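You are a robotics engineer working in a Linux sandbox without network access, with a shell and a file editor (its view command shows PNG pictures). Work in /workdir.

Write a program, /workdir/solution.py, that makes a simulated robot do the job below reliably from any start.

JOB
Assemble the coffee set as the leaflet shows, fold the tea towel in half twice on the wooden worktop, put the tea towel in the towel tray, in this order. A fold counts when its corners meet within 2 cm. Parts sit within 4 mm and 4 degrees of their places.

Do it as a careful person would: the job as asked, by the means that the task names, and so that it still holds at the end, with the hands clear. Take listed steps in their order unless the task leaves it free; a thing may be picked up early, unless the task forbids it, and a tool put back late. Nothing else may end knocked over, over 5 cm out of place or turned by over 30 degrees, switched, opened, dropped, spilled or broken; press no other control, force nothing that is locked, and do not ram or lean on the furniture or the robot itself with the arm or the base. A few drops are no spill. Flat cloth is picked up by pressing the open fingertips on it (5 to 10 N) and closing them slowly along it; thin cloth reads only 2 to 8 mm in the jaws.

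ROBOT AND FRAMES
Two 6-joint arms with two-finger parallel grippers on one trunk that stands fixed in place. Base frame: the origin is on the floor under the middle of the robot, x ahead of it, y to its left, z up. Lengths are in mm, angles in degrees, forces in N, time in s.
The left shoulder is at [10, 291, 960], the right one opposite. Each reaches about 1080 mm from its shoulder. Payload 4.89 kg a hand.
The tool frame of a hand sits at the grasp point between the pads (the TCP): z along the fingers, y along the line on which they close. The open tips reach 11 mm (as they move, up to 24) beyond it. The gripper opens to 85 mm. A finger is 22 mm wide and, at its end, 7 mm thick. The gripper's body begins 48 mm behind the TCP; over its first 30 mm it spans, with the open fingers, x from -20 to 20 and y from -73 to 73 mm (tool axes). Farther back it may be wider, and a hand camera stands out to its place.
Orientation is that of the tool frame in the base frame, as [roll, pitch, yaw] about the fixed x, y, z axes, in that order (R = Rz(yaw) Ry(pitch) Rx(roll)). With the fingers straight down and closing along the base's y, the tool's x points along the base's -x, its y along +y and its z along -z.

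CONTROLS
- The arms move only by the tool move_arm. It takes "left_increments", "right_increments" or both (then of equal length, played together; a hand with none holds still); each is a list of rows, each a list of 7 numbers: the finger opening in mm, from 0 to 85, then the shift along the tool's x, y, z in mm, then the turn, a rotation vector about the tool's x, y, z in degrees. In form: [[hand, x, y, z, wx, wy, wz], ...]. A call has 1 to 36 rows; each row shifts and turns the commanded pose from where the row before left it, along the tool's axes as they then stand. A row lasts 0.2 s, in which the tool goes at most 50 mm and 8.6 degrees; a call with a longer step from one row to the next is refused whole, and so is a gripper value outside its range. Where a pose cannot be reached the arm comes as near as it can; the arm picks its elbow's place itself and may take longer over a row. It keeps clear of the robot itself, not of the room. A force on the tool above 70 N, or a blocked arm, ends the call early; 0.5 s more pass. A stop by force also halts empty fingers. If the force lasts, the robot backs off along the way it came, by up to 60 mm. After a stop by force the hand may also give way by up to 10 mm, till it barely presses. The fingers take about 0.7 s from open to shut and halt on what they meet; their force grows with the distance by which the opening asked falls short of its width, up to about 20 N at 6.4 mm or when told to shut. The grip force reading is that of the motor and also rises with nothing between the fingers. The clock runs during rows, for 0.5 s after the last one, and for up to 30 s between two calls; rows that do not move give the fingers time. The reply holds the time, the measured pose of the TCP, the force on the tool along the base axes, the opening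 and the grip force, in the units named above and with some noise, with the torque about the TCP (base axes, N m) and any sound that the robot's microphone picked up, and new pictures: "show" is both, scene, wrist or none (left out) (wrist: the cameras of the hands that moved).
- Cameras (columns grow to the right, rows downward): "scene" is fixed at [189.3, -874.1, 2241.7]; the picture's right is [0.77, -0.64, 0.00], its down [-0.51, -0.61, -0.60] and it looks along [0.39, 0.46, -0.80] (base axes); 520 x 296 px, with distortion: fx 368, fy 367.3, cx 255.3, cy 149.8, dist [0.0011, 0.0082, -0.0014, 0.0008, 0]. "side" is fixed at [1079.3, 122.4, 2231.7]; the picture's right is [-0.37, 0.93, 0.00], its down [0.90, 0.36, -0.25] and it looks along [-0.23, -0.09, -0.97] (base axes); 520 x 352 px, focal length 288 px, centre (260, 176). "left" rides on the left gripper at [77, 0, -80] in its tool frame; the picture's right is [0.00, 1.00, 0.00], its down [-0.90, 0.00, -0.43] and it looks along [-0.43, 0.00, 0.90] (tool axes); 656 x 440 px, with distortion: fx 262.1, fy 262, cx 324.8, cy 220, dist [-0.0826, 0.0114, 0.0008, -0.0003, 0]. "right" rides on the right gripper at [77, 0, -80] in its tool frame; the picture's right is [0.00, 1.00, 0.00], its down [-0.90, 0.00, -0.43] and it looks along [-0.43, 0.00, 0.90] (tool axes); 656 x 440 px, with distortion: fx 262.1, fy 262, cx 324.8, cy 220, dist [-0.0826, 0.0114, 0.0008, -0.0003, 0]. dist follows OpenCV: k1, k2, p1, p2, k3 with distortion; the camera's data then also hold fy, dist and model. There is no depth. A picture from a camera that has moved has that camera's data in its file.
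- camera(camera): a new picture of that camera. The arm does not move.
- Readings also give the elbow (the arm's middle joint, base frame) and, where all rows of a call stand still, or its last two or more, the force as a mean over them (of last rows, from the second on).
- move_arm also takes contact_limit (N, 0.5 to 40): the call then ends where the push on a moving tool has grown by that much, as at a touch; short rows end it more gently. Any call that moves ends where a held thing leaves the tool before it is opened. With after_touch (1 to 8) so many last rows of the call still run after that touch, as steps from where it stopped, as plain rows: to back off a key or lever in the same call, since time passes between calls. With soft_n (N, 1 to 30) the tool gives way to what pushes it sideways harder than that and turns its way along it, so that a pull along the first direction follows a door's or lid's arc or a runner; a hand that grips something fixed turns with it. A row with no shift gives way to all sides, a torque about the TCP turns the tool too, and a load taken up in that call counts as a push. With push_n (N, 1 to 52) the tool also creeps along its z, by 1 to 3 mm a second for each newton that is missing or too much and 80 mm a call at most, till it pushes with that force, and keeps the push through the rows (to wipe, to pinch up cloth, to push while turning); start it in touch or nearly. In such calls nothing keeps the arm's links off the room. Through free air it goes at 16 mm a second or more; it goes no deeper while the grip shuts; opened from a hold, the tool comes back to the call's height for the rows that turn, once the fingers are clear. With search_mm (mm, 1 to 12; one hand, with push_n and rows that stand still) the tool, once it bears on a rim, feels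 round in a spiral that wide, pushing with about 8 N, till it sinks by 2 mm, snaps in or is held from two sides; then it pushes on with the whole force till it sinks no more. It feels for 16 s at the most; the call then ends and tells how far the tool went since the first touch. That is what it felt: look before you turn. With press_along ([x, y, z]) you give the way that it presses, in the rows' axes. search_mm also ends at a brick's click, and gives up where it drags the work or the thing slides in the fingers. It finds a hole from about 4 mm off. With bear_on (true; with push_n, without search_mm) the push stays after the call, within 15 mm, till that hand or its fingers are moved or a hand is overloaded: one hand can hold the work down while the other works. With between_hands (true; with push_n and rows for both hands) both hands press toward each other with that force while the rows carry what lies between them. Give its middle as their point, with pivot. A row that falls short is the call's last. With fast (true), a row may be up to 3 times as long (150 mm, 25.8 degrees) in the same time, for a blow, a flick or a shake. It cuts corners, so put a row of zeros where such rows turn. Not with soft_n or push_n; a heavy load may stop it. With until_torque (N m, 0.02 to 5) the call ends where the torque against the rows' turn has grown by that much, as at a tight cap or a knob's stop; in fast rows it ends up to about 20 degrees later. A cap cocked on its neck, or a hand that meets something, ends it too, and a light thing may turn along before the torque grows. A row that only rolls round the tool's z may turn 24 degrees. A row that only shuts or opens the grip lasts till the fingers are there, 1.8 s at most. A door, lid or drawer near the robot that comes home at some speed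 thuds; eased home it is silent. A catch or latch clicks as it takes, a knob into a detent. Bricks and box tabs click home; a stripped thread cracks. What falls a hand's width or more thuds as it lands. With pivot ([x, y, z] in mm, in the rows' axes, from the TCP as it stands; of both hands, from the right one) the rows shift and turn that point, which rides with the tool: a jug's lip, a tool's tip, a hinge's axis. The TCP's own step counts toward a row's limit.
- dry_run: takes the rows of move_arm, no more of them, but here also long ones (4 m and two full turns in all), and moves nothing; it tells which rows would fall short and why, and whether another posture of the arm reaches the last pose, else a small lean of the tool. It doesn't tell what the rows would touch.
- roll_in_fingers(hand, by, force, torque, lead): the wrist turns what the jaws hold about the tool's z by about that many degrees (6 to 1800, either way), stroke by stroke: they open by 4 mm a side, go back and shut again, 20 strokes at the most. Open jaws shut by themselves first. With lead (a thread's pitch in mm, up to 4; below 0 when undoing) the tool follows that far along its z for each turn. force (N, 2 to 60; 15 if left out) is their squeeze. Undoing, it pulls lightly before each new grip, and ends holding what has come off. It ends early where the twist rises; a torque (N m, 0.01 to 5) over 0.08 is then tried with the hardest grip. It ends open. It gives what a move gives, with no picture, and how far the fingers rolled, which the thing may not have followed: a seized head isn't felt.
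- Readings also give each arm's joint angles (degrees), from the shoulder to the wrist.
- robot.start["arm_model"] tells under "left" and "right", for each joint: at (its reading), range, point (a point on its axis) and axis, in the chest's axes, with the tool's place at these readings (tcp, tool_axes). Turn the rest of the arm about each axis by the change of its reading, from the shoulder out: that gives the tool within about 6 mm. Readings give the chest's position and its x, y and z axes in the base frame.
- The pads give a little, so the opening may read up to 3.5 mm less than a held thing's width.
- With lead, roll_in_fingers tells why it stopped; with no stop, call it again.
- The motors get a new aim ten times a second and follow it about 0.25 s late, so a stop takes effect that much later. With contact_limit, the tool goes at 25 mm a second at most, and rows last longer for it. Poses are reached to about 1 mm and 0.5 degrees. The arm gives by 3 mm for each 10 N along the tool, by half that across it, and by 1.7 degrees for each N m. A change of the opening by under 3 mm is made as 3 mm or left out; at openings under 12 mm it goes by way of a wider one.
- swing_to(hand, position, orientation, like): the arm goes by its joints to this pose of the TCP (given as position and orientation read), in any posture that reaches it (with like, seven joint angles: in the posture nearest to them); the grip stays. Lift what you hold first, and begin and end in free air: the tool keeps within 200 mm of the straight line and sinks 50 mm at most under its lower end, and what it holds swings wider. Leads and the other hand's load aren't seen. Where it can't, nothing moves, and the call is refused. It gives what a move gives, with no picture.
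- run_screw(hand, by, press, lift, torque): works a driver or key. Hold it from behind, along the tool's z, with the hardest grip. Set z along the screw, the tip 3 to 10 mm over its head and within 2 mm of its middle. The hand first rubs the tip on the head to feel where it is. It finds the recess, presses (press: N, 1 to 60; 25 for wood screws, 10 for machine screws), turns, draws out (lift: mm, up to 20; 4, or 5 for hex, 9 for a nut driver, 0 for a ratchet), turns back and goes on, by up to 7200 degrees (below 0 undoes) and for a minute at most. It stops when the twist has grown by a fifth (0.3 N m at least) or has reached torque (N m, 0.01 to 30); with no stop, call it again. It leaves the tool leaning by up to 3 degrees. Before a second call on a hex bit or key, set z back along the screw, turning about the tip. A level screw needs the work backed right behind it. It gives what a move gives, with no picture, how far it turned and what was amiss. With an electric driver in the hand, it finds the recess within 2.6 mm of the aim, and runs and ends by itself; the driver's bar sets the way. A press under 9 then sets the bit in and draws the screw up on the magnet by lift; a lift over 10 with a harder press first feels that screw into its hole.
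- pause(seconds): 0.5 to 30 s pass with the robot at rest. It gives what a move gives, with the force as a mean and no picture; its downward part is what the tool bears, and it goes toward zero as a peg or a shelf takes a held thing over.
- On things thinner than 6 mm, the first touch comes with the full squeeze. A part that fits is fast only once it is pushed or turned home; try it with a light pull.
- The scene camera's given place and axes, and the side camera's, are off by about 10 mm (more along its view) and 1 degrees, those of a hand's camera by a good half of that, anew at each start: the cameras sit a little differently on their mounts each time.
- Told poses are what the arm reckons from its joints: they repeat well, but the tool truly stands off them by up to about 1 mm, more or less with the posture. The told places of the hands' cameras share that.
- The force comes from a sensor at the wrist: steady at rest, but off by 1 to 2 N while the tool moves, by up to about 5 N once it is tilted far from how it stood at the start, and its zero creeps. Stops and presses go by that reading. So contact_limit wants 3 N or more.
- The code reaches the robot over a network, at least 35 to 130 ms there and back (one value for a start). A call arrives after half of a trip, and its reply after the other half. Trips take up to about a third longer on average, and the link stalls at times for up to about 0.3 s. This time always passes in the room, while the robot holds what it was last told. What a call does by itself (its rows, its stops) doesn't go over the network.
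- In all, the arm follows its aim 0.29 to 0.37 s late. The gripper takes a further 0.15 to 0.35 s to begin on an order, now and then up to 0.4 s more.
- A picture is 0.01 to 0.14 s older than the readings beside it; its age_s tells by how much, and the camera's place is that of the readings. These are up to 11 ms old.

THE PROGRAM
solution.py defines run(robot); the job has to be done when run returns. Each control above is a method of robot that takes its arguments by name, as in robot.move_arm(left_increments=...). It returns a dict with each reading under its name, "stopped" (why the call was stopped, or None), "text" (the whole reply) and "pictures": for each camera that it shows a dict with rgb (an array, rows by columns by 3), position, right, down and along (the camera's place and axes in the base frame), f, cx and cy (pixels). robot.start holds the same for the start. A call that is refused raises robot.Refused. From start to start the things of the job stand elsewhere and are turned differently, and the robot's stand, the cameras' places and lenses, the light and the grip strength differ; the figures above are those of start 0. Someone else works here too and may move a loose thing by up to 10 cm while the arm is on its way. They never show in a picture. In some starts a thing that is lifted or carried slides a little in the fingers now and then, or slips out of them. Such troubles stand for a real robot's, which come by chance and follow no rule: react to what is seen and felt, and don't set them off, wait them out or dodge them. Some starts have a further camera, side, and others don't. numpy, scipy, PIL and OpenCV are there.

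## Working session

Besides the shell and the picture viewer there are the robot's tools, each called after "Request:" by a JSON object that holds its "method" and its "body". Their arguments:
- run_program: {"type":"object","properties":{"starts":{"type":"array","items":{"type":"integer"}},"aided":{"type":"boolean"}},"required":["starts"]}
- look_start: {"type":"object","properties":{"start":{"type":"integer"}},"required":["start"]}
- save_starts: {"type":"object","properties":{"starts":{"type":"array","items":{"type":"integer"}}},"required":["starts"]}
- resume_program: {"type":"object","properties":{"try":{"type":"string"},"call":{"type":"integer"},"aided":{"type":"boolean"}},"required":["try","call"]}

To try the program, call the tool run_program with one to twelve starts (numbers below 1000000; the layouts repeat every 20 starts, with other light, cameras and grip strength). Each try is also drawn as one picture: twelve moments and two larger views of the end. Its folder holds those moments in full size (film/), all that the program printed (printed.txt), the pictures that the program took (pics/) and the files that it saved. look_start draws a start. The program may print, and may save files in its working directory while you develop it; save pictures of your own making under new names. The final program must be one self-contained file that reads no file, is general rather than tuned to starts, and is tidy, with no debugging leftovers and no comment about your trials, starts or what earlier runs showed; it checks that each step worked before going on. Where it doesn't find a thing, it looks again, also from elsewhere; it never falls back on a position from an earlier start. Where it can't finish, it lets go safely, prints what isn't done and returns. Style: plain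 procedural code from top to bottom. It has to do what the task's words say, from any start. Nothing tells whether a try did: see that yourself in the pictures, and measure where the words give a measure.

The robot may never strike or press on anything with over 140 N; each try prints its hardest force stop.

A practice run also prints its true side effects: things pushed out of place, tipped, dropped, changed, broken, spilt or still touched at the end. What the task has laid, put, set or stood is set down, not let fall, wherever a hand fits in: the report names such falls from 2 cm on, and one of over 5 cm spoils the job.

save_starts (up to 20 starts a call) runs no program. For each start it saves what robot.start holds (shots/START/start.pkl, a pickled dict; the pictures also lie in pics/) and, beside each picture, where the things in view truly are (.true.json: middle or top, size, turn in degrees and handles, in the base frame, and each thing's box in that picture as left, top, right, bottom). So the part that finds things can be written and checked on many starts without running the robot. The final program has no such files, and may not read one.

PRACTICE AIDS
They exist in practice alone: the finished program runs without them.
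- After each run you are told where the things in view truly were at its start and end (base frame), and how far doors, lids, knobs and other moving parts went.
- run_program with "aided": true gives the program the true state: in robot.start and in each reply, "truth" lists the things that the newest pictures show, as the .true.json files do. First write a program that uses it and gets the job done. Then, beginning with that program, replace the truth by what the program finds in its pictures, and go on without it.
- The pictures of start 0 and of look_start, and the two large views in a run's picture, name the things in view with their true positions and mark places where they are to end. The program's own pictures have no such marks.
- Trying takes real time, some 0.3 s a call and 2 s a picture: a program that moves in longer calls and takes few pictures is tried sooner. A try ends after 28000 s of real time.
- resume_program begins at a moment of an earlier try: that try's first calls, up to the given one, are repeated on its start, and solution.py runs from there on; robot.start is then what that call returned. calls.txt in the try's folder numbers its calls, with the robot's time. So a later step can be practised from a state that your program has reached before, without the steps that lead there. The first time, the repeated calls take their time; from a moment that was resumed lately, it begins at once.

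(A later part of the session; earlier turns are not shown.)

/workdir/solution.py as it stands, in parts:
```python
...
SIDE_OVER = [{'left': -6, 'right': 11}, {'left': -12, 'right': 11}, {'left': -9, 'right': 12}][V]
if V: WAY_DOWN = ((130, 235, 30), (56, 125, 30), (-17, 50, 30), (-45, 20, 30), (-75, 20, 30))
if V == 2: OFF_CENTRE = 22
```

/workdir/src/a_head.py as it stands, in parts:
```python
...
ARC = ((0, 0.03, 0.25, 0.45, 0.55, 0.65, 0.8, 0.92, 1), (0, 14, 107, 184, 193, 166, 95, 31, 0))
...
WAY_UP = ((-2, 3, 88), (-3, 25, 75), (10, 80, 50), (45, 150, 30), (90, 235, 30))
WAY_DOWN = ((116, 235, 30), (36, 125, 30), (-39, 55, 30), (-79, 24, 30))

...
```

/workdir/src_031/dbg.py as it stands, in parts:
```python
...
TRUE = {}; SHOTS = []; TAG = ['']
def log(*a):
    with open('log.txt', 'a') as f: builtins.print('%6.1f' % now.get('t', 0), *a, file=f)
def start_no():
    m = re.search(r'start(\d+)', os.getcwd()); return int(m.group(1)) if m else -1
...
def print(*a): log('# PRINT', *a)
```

View /workdir/tmp/a.png

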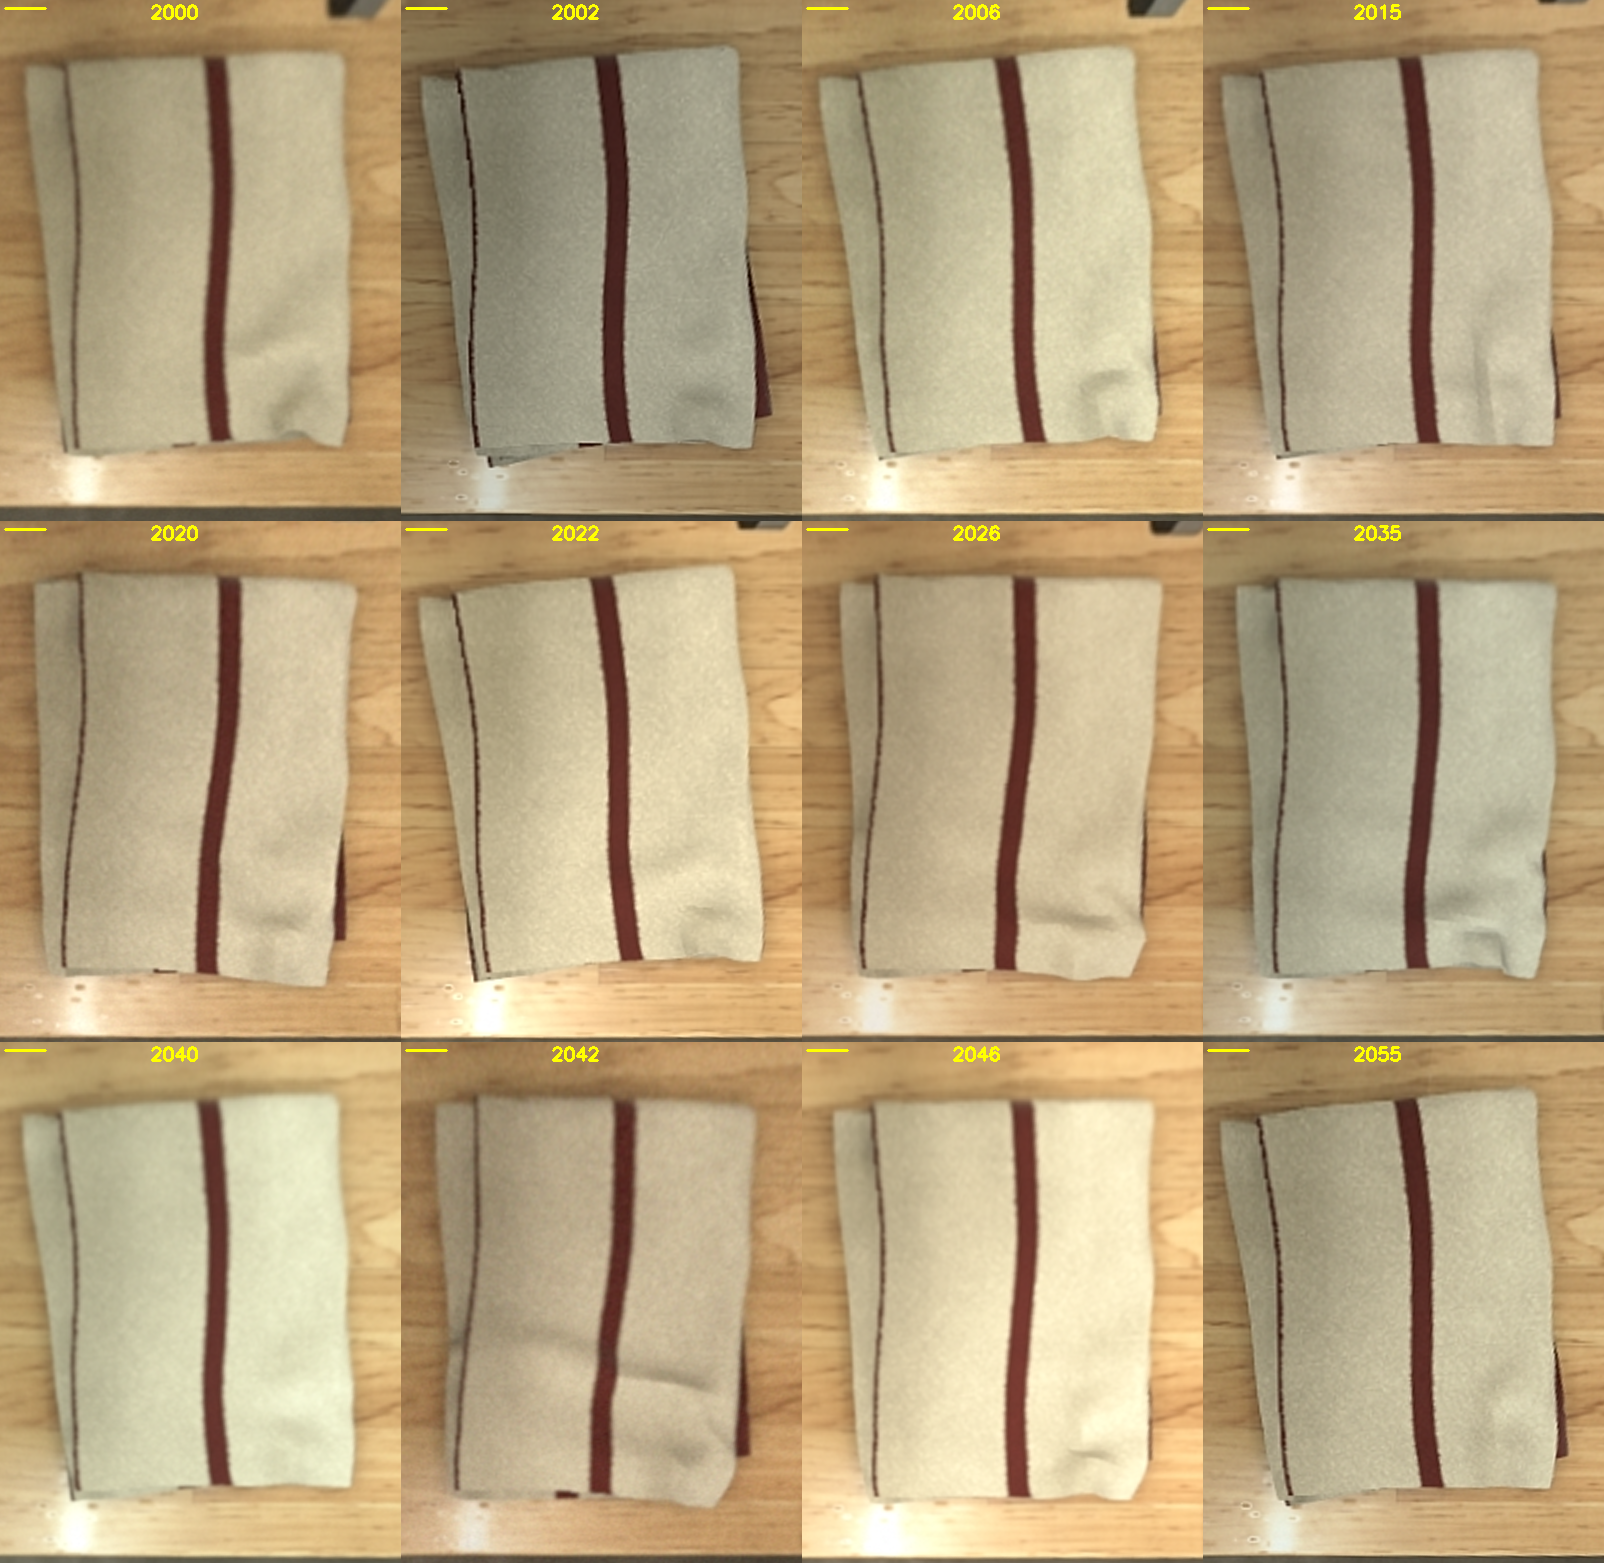

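View /workdir/tmp/b.png

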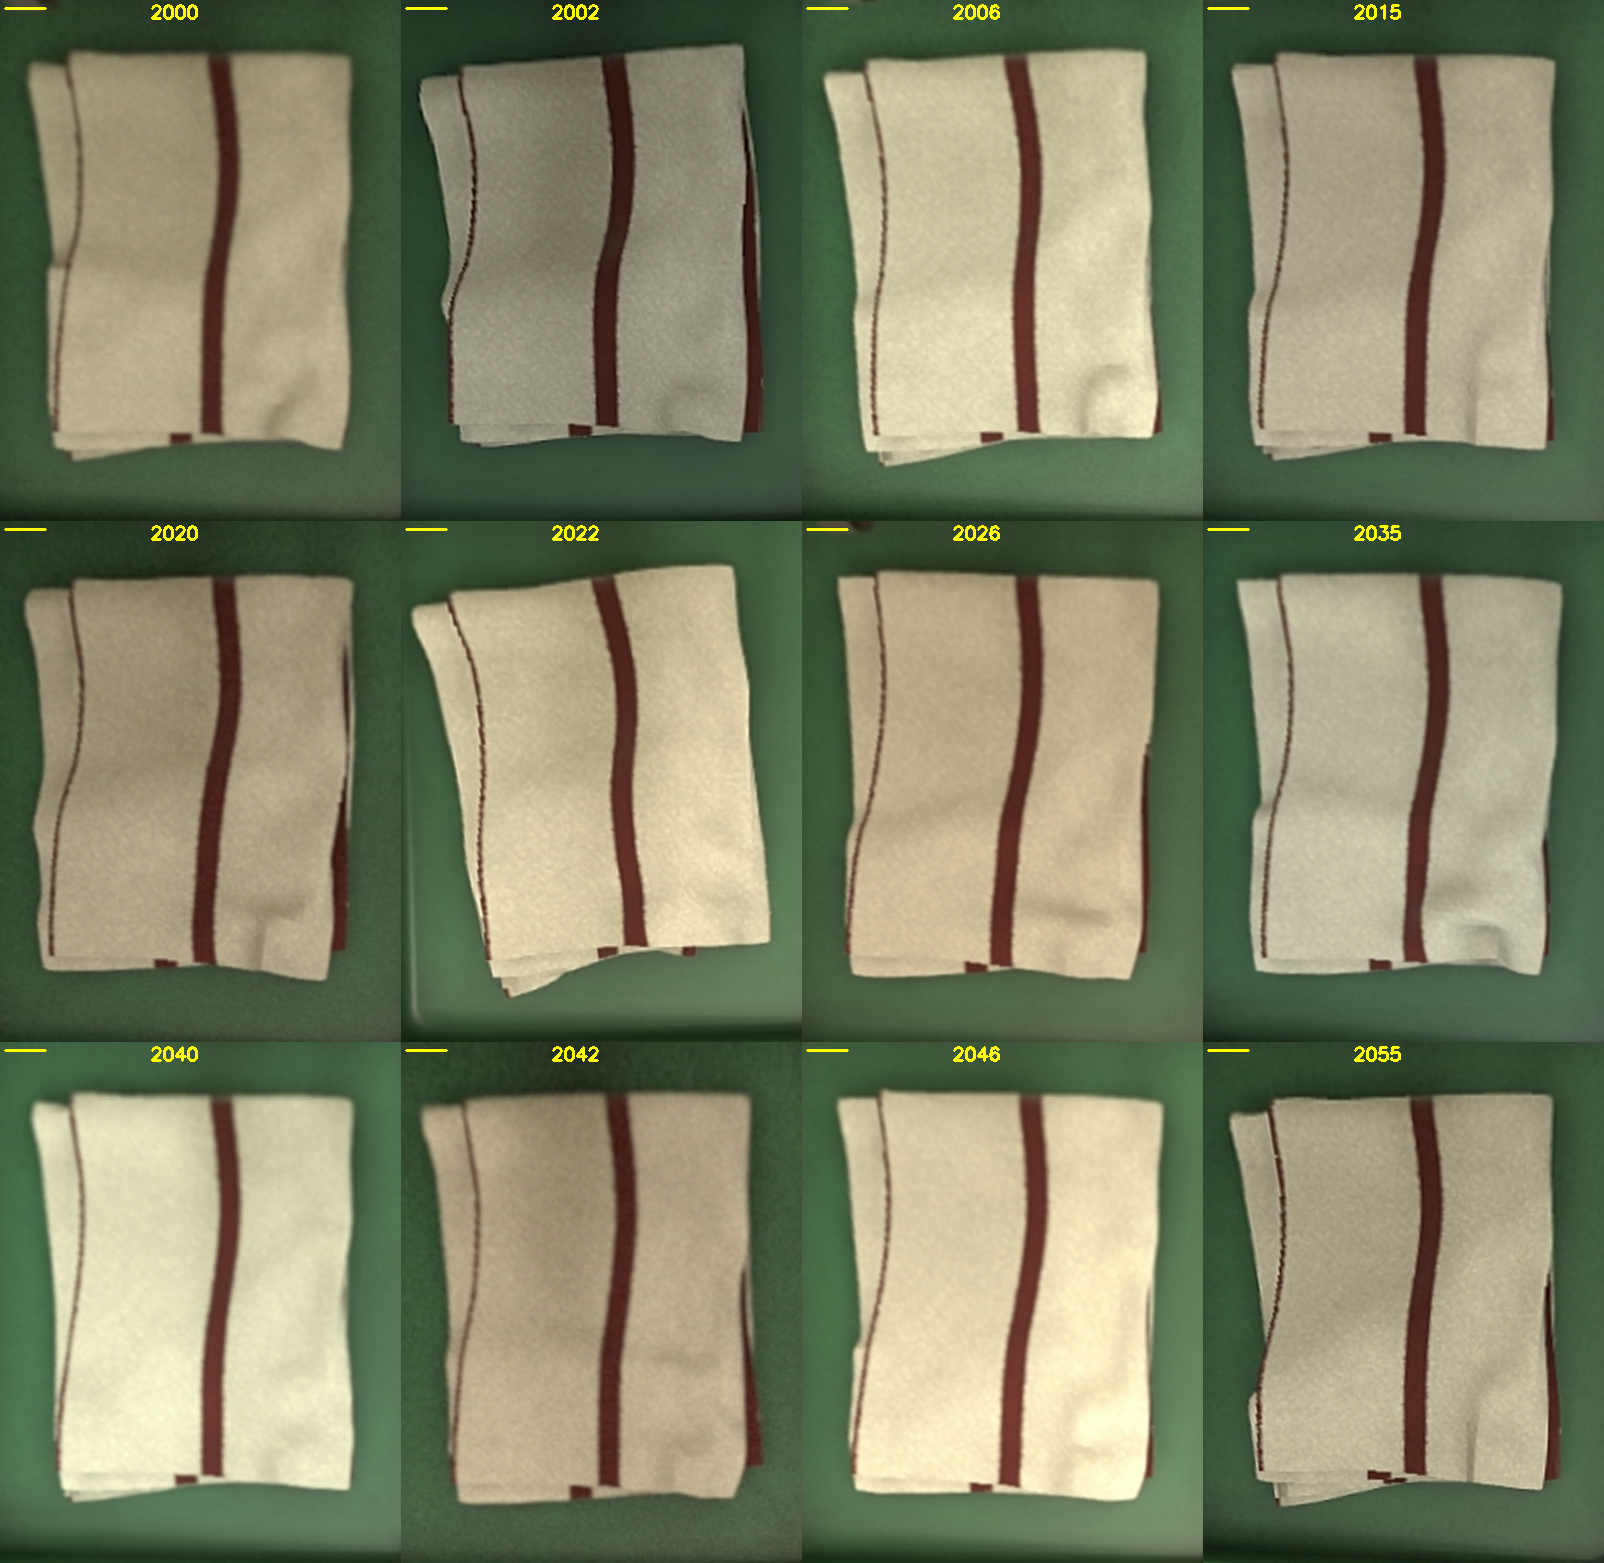

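```bash
cd /workdir; for r in $(ls runs | sed 's/_.*//' | uniq | awk '$1>=33 && $1<=58'); do f=$(ls -d runs/${r}_*/solution.py | head -1); echo "== $r: $(grep -h '^ARC\|^SIDE_OVER\|^ASIDE' $f | tr '\n' ' ' | cut -c1-230)"; sed -n '/^def assemble(): pass/,$p' $f | grep -i "arc\|SIDE_OVER\|ASIDE\|^V\|if V" | cut -c1-230 | head -6; done; cat tmp/tab3.py | head -20
```

```text
== 033: SIDE_OVER = 11 ARC = (0, 14, 100, 165, 98, 30, 0) 
== 034: SIDE_OVER = 11 ARC = (0, 14, 100, 165, 98, 30, 0) 
== 035: SIDE_OVER = 13                      # how far the second fold reaches over, as the top layers draw back when carried ARC = ((0, 0.03, 0.25, 0.5, 0.75, 0.9, 1), (0, 14, 100, 165, 98, 30, 0)) 
== 036: ASIDE = 6                           # how far the first fold sets the top layer to the right SIDE_OVER = 13                      # how far the second fold reaches over, as the top layers draw back when carried ARC = ((0, 0.03, 0.2
V = start_no()//20 % 3
SIDE_OVER = 10
if V == 0: ARC = ((0, 0.03, 0.25, 0.45, 0.55, 0.65, 0.8, 0.92, 1), (0, 14, 105, 182, 190, 162, 92, 30, 0))
if V == 1: ARC = ((0, 0.03, 0.25, 0.45, 0.55, 0.65, 0.8, 0.92, 1), (0, 14, 110, 192, 202, 175, 100, 34, 0))
if V == 2: ARC = ((0, 0.03, 0.25, 0.45, 0.6, 0.72, 0.85, 0.94, 1), (0, 14, 105, 178, 188, 168, 100, 36, 0))
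== 037: ASIDE = 2                           # how far the first fold sets the top layer to the right SIDE_OVER = 8                       # how far the second fold reaches over, as the top layers draw back when carried ARC = ((0, 0.03, 0.2
V = start_no()//20 % 4
if V in (1, 3): ARC = ((0, 0.03, 0.25, 0.45, 0.55, 0.65, 0.8, 0.92, 1), (0, 14, 102, 173, 180, 155, 88, 30, 0))
if V in (2, 3): OUT = ((-50, 0),)
== 038: ASIDE = 2                           # how far the first fold sets the top layer to the right SIDE_OVER = 10                      # how far the second fold reaches over, as the top layers draw back when carried ARC = ((0, 0.03, 0.2
== 039: ASIDE = 2                           # how far the first fold sets the top layer to the right SIDE_OVER = 10                      # how far the second fold reaches over, as the top layers draw back when carried ARC = ((0, 0.03, 0.2
== 040: ASIDE = 2                           # how far the first fold sets the top layer to the right SIDE_OVER = 10                      # how far the second fold reaches over, as the top layers draw back when carried ARC = ((0, 0.03, 0.2
V = start_no()//20 % 3
SIDE_OVER = 8
ARC = ((0, 0.03, 0.25, 0.45, 0.55, 0.65, 0.8, 0.92, 1), (0, 14, 105, 180, 188, 162, 92, 30, 0))
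        now.update(now['robot'].camera(camera='left')); TAG.append('arc ' + tag); view('left'); TAG.pop()
== 041: ASIDE = 2                           # how far the first fold sets the top layer to the right SIDE_OVER = {'left': 6, 'right': 12} ARC = ((0, 0.03, 0.25, 0.45, 0.55, 0.65, 0.8, 0.92, 1), (0, 14, 107, 184, 193, 166, 95, 31, 0)) 
V = start_no()//20 % 2
if V: SIDE_OVER = {'left': 12, 'right': 12}
== 042: ASIDE = 2                           # how far the first fold sets the top layer to the right SIDE_OVER = {'left': 6, 'right': 12} ARC = ((0, 0.03, 0.25, 0.45, 0.55, 0.65, 0.8, 0.92, 1), (0, 14, 107, 184, 193, 166, 95, 31, 0)) 
== 043: ASIDE = 2                           # how far the first fold sets the top layer to the right SIDE_OVER = {'left': 6, 'right': 12} ARC = ((0, 0.03, 0.25, 0.45, 0.55, 0.65, 0.8, 0.92, 1), (0, 14, 107, 184, 193, 166, 95, 31, 0)) 
== 044: ASIDE = 2                           # how far the first fold sets the top layer to the right SIDE_OVER = {'left': 6, 'right': 12} ARC = ((0, 0.03, 0.25, 0.45, 0.55, 0.65, 0.8, 0.92, 1), (0, 14, 107, 184, 193, 166, 95, 31, 0)) 
== 045: ASIDE = 2                           # how far the first fold sets the top layer to the right SIDE_OVER = {'left': 6, 'right': 12} ARC = ((0, 0.03, 0.25, 0.45, 0.55, 0.65, 0.8, 0.92, 1), (0, 14, 107, 184, 193, 166, 95, 31, 0)) 
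== 046: ASIDE = 2                           # how far the first fold sets the top layer to the right SIDE_OVER = {'left': 6, 'right': 12} ARC = ((0, 0.03, 0.25, 0.45, 0.55, 0.65, 0.8, 0.92, 1), (0, 14, 107, 184, 193, 166, 95, 31, 0)) 
== 047: ASIDE = 2                           # how far the first fold sets the top layer to the right SIDE_OVER = {'left': 6, 'right': 12} ARC = ((0, 0.03, 0.25, 0.45, 0.55, 0.65, 0.8, 0.92, 1), (0, 14, 107, 184, 193, 166, 95, 31, 0)) 
== 048: ASIDE = 2                           # how far the first fold sets the top layer to the right SIDE_OVER = {'left': 6, 'right': 12} ARC = ((0, 0.03, 0.25, 0.45, 0.55, 0.65, 0.8, 0.92, 1), (0, 14, 107, 184, 193, 166, 95, 31, 0)) 
V = start_no()//20 % 4
== 049: ASIDE = 2                           # how far the first fold sets the top layer to the right SIDE_OVER = {'left': 6, 'right': 12} ARC = ((0, 0.03, 0.25, 0.45, 0.55, 0.65, 0.8, 0.92, 1), (0, 14, 107, 184, 193, 166, 95, 31, 0)) SIDE
V = start_no()//20 % 3
SIDE_OVER = {'left': 0, 'right': 4}
== 050: ASIDE = 2                           # how far the first fold sets the top layer to the right SIDE_OVER = {'left': 6, 'right': 12} ARC = ((0, 0.03, 0.25, 0.45, 0.55, 0.65, 0.8, 0.92, 1), (0, 14, 107, 184, 193, 166, 95, 31, 0)) 
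== 051: ASIDE = 2                           # how far the first fold sets the top layer to the right SIDE_OVER = {'left': 6, 'right': 12} ARC = ((0, 0.03, 0.25, 0.45, 0.55, 0.65, 0.8, 0.92, 1), (0, 14, 107, 184, 193, 166, 95, 31, 0)) SIDE
SIDE_OVER = {'left': 3, 'right': 8}
== 052: ASIDE = 2                           # how far the first fold sets the top layer to the right SIDE_OVER = {'left': 6, 'right': 12} ARC = ((0, 0.03, 0.25, 0.45, 0.55, 0.65, 0.8, 0.92, 1), (0, 14, 107, 184, 193, 166, 95, 31, 0)) SIDE
SIDE_OVER = {'left': 4, 'right': 9}
== 053: ASIDE = 2                           # how far the first fold sets the top layer to the right SIDE_OVER = {'left': 4, 'right': 9} ARC = ((0, 0.03, 0.25, 0.45, 0.55, 0.65, 0.8, 0.92, 1), (0, 14, 107, 184, 193, 166, 95, 31, 0)) 
== 054: ASIDE = 2                           # how far the first fold sets the top layer to the right SIDE_OVER = {'left': 4, 'right': 9} ARC = ((0, 0.03, 0.25, 0.45, 0.55, 0.65, 0.8, 0.92, 1), (0, 14, 107, 184, 193, 166, 95, 31, 0)) ASIDE
ASIDE = 8
        TAG.append('arc %d' % b); view('left'); view('right'); TAG.pop()
    log('# ARC', *out, 'c3-hand', (c()[3] - pose('right')[:3]))
== 055: ASIDE = 2                           # how far the first fold sets the top layer to the right SIDE_OVER = {'left': 4, 'right': 9} ARC = ((0, 0.03, 0.25, 0.45, 0.55, 0.65, 0.8, 0.92, 1), (0, 14, 107, 184, 193, 166, 95, 31, 0)) ASIDE
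ASIDE = 3
        TAG.append('arc %d' % b); view('left'); view('right'); TAG.pop()
    log('# ARC', *out, 'c3-hand', (c()[3] - pose('right')[:3]))
== 056: ASIDE = 2                           # how far the first fold sets the top layer to the right SIDE_OVER = {'left': 4, 'right': 9} ARC = ((0, 0.03, 0.25, 0.45, 0.55, 0.65, 0.8, 0.92, 1), (0, 14, 107, 184, 193, 166, 95, 31, 0)) 
V = start_no()//20 % 3
== 057: ASIDE = 2                           # how far the first fold sets the top layer to the right SIDE_OVER = {'left': 4, 'right': 9} ARC = ((0, 0.03, 0.25, 0.45, 0.55, 0.65, 0.8, 0.92, 1), (0, 14, 107, 184, 193, 166, 95, 31, 0)) 
V = start_no()//20 % 3
    for aside, height in ((55, 290), (95, 340), (70, 270)):
        views = [look_down(middle + (0, y, 0), height) for y in (aside, -aside)]
== 058: ASIDE = 2                           # how far the first fold sets the top layer to the right SIDE_OVER = {'left': 4, 'right': 9} ARC = ((0, 0.03, 0.25, 0.45, 0.55, 0.65, 0.8, 0.92, 1), (0, 14, 107, 184, 193, 166, 95, 31, 0)) 
V = start_no()//20 % 3
if V: WAY_UP = ((-2, 5, 70), (-3, 25, 65)) + WAY_UP[2:]
if V == 1: WAY_DOWN = WAY_DOWN[:2] + ((-37, 57, 38), (-80, 28, 45))
if V == 2: WAY_DOWN = WAY_DOWN[:2] + ((-33, 70, 48), (-72, 50, 65))
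import re,glob,sys,numpy as np
num=lambda s:[int(x) for x in re.findall(r'(?<![c\d])[-+]?\d+',re.sub(r'c\d(-c\d)?','',s))]
R=[]
for run in sys.argv[1:]:
  for f in sorted(glob.glob(f'runs/{run}_start*/log.txt')):
    L=open(f).read(); no=int(re.search(r'start(\d+)',f).group(1))
    tw=[num(s) for s in re.findall(r'see_towel -> .*TRUE (c0.*)',L)]
    st=[num(s) for s in re.findall(r'see_stack -> .*TRUE (.*)',L)]
    if len(st)<3 or len(tw)!=1: continue
    t=tw[0]; a,b,c=st[0],st[1],st[-1]
    r=(a[0]-t[0],a[1]-t[1], a[10]+a[1]-(2*0), t[7]-t[1], t[4], t[10], a[4],a[7],a[10], b[4],b[7],b[10], c[4],c[7],c[10])
    R.append(r)
    print(run,no,'c0 moved (%+d,%+3d)'%r[:2],'c3 abs %+3d'%(a[10]+a[1]-t[1]),'first c1y %+d c2-c3 %+d'%r[4:6],'| fold %+3d %+3d %+3d'%r[6:9],'| push %+3d %+3d %+3d'%r[9:12],'| tray %+3d %+3d %+3d'%r[12:])
```

```bash
cd /workdir; cat > tmp/tab6.py <<'EOF'
import re,glob,sys,numpy as np
num=lambda s:[int(x) for x in re.findall(r'(?<![c\d])[-+]?\d+',re.sub(r'c\d(-c\d)?','',s))]
NV=int(sys.argv[1])
for run in sys.argv[2:]:
  R=[]
  for f in sorted(glob.glob(f'runs/{run}_start*/log.txt')):
    L=open(f).read(); no=int(re.search(r'start(\d+)',f).group(1))
    tw=[num(s) for s in re.findall(r'see_towel -> .*TRUE (c0.*)',L)]
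    st=[num(s) for s in re.findall(r'see_stack -> .*TRUE (.*)',L)]
    w=re.findall(r'pinch \[left\] 24 -> True cpu \S+ \[([\d.]+)',L)
    o=re.findall(r'see_towel -> (.*?) cpu.*TRUE c0',L)
    if not st or len(tw)!=1: continue
    t=tw[0]; a=st[0]; oc=num(o[0])
    R.append((no//20%NV,run,no,'w',w[-1] if w else '','c0 moved (%+d,%+3d)'%(a[0]-t[0],a[1]-t[1]),'c3 abs %+3d'%(a[10]+a[1]-t[1]),'first c1 (%+d,%+d) c2-c3 (%+3d,%+d)'%(t[3],t[4],t[9],t[10]),'z c0 %+3d c3 %+3d'%(t[2],t[8]),'crease r %+d l %+d'%(oc[3]-t[1],oc[5]-t[7]),'| fold y %+3d %+3d %+3d'%(a[4],a[7],a[10]),'x %+3d %+3d %+3d'%(a[3],a[6],a[9])))
  for r in sorted(R): print(*r)
  print()
EOF
python3 tmp/tab6.py 3 036 062; python3 tmp/tab6.py 2 061;  python3 tmp/tab6.py 4 037
```

```text
0 036 540 w  c0 moved (+4, -5) c3 abs -16 first c1 (+10,+0) c2-c3 (-10,-3) z c0  -5 c3  -9 crease r +7 l +11 | fold y  +0 -12 -11 x  -1  -6 -19
0 036 542 w  c0 moved (+4, -2) c3 abs -12 first c1 (+6,+0) c2-c3 ( -9,-5) z c0 -10 c3  -3 crease r +6 l +6 | fold y  +1 -12 -10 x  -1 -16 -14
0 036 546 w  c0 moved (+4, -5) c3 abs -19 first c1 (+11,-1) c2-c3 (-13,-6) z c0  -7 c3  -2 crease r +5 l +9 | fold y  -2 -13 -14 x  -2 -13  -5
0 036 600 w  c0 moved (+8,-10) c3 abs -13 first c1 (+6,+0) c2-c3 (-12,-5) z c0 -10 c3  -3 crease r +5 l +9 | fold y  -1  -4  -3 x  -3 -18 -15
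1 036 560 w  c0 moved (+2, +0) c3 abs -17 first c1 (+4,+1) c2-c3 (-12,-4) z c0  -5 c3  -3 crease r +6 l +9 | fold y  +1 -14 -17 x  -4 -13  -2
1 036 562 w  c0 moved (+7, +0) c3 abs -15 first c1 (+5,+0) c2-c3 (-11,-5) z c0  -9 c3  -1 crease r +7 l +7 | fold y  -1 -16 -15 x  -3 -17  -8
1 036 566 w  c0 moved (+2, +6) c3 abs -17 first c1 (+6,+0) c2-c3 (-11,-4) z c0 -10 c3  -2 crease r +7 l +9 | fold y  +1  -9 -23 x  +1 -17  -4
1 036 622 w  c0 moved (+5, +2) c3 abs -19 first c1 (+6,+0) c2-c3 (-10,-5) z c0 -10 c3  -5 crease r +6 l +8 | fold y  +2 -11 -21 x  +2 -12 -12
2 036 580 w  c0 moved (+3, +2) c3 abs -19 first c1 (+8,+0) c2-c3 (-11,-5) z c0  -6 c3  -3 crease r +6 l +8 | fold y  +1  -6 -21 x  +2 -18  -9
2 036 582 w  c0 moved (+7, -3) c3 abs -20 first c1 (+8,-1) c2-c3 (-10,-6) z c0 -12 c3  -2 crease r +3 l +6 | fold y  +0  -3 -17 x  -1 -22 -15
2 036 586 w  c0 moved (+6, -2) c3 abs -19 first c1 (+6,+0) c2-c3 (-11,-5) z c0 -11 c3  -6 crease r +5 l +8 | fold y  +1 -12 -17 x  +1  -2 -16
2 036 646 w  c0 moved (+4, +2) c3 abs -15 first c1 (+8,+0) c2-c3 (-10,-4) z c0  -9 c3  -4 crease r +7 l +8 | fold y  +2  -9 -17 x  +3 -16 -16

0 062 2040 w 2.5 c0 moved (+5, -5) c3 abs  +1 first c1 (+4,+3) c2-c3 ( +1,+0) z c0 -11 c3  -2 crease r +8 l +8 | fold y  +5  +3  +6 x  -1  -3  -2
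0 062 2042 w 2.0 c0 moved (+2, +6) c3 abs  +0 first c1 (+5,+4) c2-c3 ( -2,-1) z c0  -6 c3  -3 crease r +10 l +10 | fold y  +4  -7  -6 x  -3 -10  -9
0 062 2046 w 2.4 c0 moved (+5, +3) c3 abs  -3 first c1 (+3,+3) c2-c3 ( -1,+0) z c0 -11 c3  -1 crease r +6 l +7 | fold y  +3  -8  -6 x  +0  -3  -1
0 062 2055 w 2.3 c0 moved (+4, -8) c3 abs  -2 first c1 (+7,+2) c2-c3 ( -4,-1) z c0  -8 c3  -2 crease r +7 l +10 | fold y  +5  +6  +6 x  +0  -8  -3
1 062 2000 w 2.4 c0 moved (+6, -1) c3 abs  +1 first c1 (+3,+4) c2-c3 ( -2,+0) z c0 -12 c3  -5 crease r +8 l +11 | fold y  +4  +1  +2 x  -3  -5  -1
1 062 2002 w 2.8 c0 moved (+3, -7) c3 abs  +2 first c1 (+7,+3) c2-c3 ( -1,-1) z c0  -5 c3  -5 crease r +8 l +9 | fold y  +6  +8  +9 x  -1 -10 -11
1 062 2006 w 2.4 c0 moved (+4,-10) c3 abs  -5 first c1 (+5,+2) c2-c3 ( -4,-2) z c0 -10 c3  -3 crease r +6 l +8 | fold y  +4  +4  +5 x  +0  -7  +1
1 062 2015 w 2.3 c0 moved (+3, -4) c3 abs  +1 first c1 (+5,+3) c2-c3 ( -4,-1) z c0  -7 c3  -5 crease r +8 l +10 | fold y  +3  +4  +5 x  -1  -6  +0
2 062 2020 w 1.9 c0 moved (+1, +5) c3 abs  -2 first c1 (+8,+1) c2-c3 ( -6,-3) z c0  -3 c3  +0 crease r +8 l +9 | fold y  +1  -9  -7 x  -1  -8  -4
2 062 2022 w 2.4 c0 moved (+6, -8) c3 abs  -2 first c1 (+7,+3) c2-c3 ( -1,-3) z c0 -12 c3  -1 crease r +5 l +6 | fold y  +4  +5  +6 x  +0  -3  +0
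2 062 2026 w 1.9 c0 moved (+2, +4) c3 abs  -2 first c1 (+9,+2) c2-c3 ( -2,-1) z c0  -8 c3  -2 crease r +8 l +9 | fold y  +2  -9  -6 x  +2  -5  -4
2 062 2035 w 2.0 c0 moved (+1, +5) c3 abs  -2 first c1 (+6,+3) c2-c3 ( -5,-2) z c0  -7 c3  -2 crease r +8 l +9 | fold y  +2  -8  -7 x  +0  -3  +3

0 061 961 w 2.7 c0 moved (+4, -3) c3 abs  +1 first c1 (+3,+4) c2-c3 ( +0,+1) z c0  -3 c3  -3 crease r +10 l +9 | fold y  +5  +2  +4 x  -3  -9  -6
0 061 965 w 2.3 c0 moved (+4, -8) c3 abs  -4 first c1 (+1,+3) c2-c3 ( -8,+0) z c0  -7 c3  -4 crease r +7 l +9 | fold y  +3  +0  +4 x  -3  -9  -3
0 061 968 w 2.2 c0 moved (+3, +6) c3 abs  -1 first c1 (+0,+4) c2-c3 ( -3,+1) z c0 -10 c3  -7 crease r +7 l +9 | fold y  +3  -9  -7 x  -3  -6  -3
0 061 971 w 2.3 c0 moved (+5, -1) c3 abs  -5 first c1 (-1,+1) c2-c3 ( -9,-2) z c0 -11 c3  -2 crease r +6 l +8 | fold y  +2  -8  -4 x  -5  -8  -2
0 061 972 w 2.0 c0 moved (+3, -9) c3 abs  -7 first c1 (+2,+3) c2-c3 (-10,+0) z c0  -7 c3  -7 crease r +8 l +10 | fold y  +3  -3  +2 x  -2  -7  -3
0 061 979 w 4.0 c0 moved (+3, +0) c3 abs  +1 first c1 (+3,+4) c2-c3 ( +1,+1) z c0  -7 c3  -4 crease r +8 l +9 | fold y  +5  -3  +1 x  -1  -4  -3
1 061 983 w 3.6 c0 moved (-8,+10) c3 abs  +2 first c1 (+8,+1) c2-c3 ( -9,-4) z c0  -7 c3  -3 crease r +5 l +8 | fold y  -1  +5  -8 x  -4 -11  -3
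1 061 987 w 1.9 c0 moved (+2, +4) c3 abs  -3 first c1 (+6,+2) c2-c3 (-10,-2) z c0  -5 c3  -4 crease r +7 l +10 | fold y  +2  -5  -7 x  -1  -8  +2
1 061 989 w 2.7 c0 moved (+3, -7) c3 abs  -5 first c1 (+0,+1) c2-c3 (-12,-2) z c0 -10 c3  +0 crease r +4 l +9 | fold y  +1  +0  +2 x  -3  -8  +5
1 061 990 w 2.8 c0 moved (+3, -6) c3 abs  -1 first c1 (+9,+1) c2-c3 ( -8,-3) z c0  -6 c3  -5 crease r +9 l +9 | fold y  +2  +4  +5 x  +3  -5  +3
1 061 993 w 2.9 c0 moved (+7, -3) c3 abs  +1 first c1 (+8,+2) c2-c3 ( -9,-2) z c0  -5 c3  -7 crease r +9 l +12 | fold y  +4  +2  +4 x  +1 -14 -10
1 061 997 w 2.3 c0 moved (+3, -5) c3 abs  -2 first c1 (+6,+1) c2-c3 ( -7,-3) z c0  -7 c3  -6 crease r +7 l +9 | fold y  +1  -1  +3 x  -3 -10 -10

0 037 640 w  c0 moved (+2, +3) c3 abs  -5 first c1 (+4,+3) c2-c3 ( -4,+0) z c0  -5 c3  -4 crease r +8 l +9 | fold y  +1 -12  -8 x  -5 -10  -8
0 037 642 w  c0 moved (-1, +6) c3 abs  -3 first c1 (+3,+3) c2-c3 ( -6,-2) z c0  -9 c3  -2 crease r +7 l +8 | fold y  +2  -7  -9 x  -2  -9  -5
0 037 726 w  c0 moved (+2, -7) c3 abs  -1 first c1 (+4,+3) c2-c3 ( -4,-1) z c0  -7 c3  -2 crease r +7 l +8 | fold y  +3  -2  +6 x  -2  -8  -5
1 037 660 w  c0 moved (+2, -5) c3 abs  +3 first c1 (+5,+3) c2-c3 ( -6,-1) z c0  -5 c3  -4 crease r +8 l +10 | fold y  +2  -1  +8 x  -4 -12 -15
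1 037 662 w  c0 moved (+3, -2) c3 abs  -1 first c1 (+2,+4) c2-c3 ( -4,+1) z c0  -6 c3  -5 crease r +8 l +10 | fold y  +5  -4  +1 x  -6 -12 -13
1 037 666 w  c0 moved (+2, +4) c3 abs  +0 first c1 (+3,+5) c2-c3 ( -4,+0) z c0  -5 c3  -5 crease r +10 l +11 | fold y  +2  -8  -4 x  -4 -11  -9
2 037 680 w  c0 moved (+2,-11) c3 abs  -3 first c1 (-3,+6) c2-c3 ( -2,+2) z c0 -14 c3  -6 crease r +6 l +9 | fold y  +5  +1  +8 x  -7  -1  -5
2 037 682 w  c0 moved (+3, +0) c3 abs  +0 first c1 (+4,+4) c2-c3 ( -1,+0) z c0  -6 c3  -2 crease r +7 l +9 | fold y  +3  -1  +0 x  -2  -9  -6
2 037 686 w  c0 moved (+6, -6) c3 abs  -7 first c1 (+1,+3) c2-c3 ( -7,+1) z c0 -10 c3  -9 crease r +7 l +9 | fold y  +3  -3  -1 x  -7 -15 -14
3 037 700 w  c0 moved (+6, +4) c3 abs  +2 first c1 (+3,+3) c2-c3 ( -9,-2) z c0  -4 c3  -7 crease r +9 l +10 | fold y  +2  -4  -2 x  -6 -18 -13
3 037 702 w  c0 moved (+1, +0) c3 abs  -3 first c1 (+3,+4) c2-c3 ( -5,-1) z c0  -7 c3  -4 crease r +9 l +9 | fold y  +2  +5  -3 x  -2 -14  -6
3 037 706 w  c0 moved (-4, +3) c3 abs  +4 first c1 (+2,+5) c2-c3 ( -4,+1) z c0  -4 c3  -3 crease r +10 l +9 | fold y  +4  +6  +1 x  -3  -7  -2
```

```bash
cd /workdir; python3 - <<'EOF'
s=open('/workdir/src/a_head.py').read()
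s=s.replace("WAY_DOWN = ((116, 235, 30), (36, 125, 30), (-39, 55, 30), (-79, 24, 30))","WAY_DOWN = ((130, 235, 30), (56, 125, 30), (-17, 50, 30), (-45, 20, 30), (-75, 20, 30))")
s=s.replace("ASIDE = 2 ","ASIDE = 3 ")
open('/workdir/src/a_head.py','w').write(s)
EOF
cat > tmp/var.py <<'EOF'

def assemble(): pass
V = start_no()//20 % 3
SIDE_OVER = [{'left': -14, 'right': 11}, {'left': -14, 'right': 11}, {'left': -14, 'right': 11}][V]
if V == 0: ARC = ((0, 0.03, 0.25, 0.45, 0.55, 0.65, 0.8, 0.92, 1), (0, 14, 109, 189, 199, 171, 98, 33, 0))
if V == 1: ARC = ((0, 0.03, 0.25, 0.45, 0.55, 0.65, 0.8, 0.92, 1), (0, 14, 111, 195, 205, 176, 100, 34, 0))
if V == 2: ARC = ((0, 0.03, 0.25, 0.45, 0.55, 0.65, 0.8, 0.92, 1), (0, 14, 107, 184, 200, 185, 120, 45, 0))
EOF
./mk.sh src/dbg.py src/dbg2.py tmp/var.py
```

```text
1006 main.py
```

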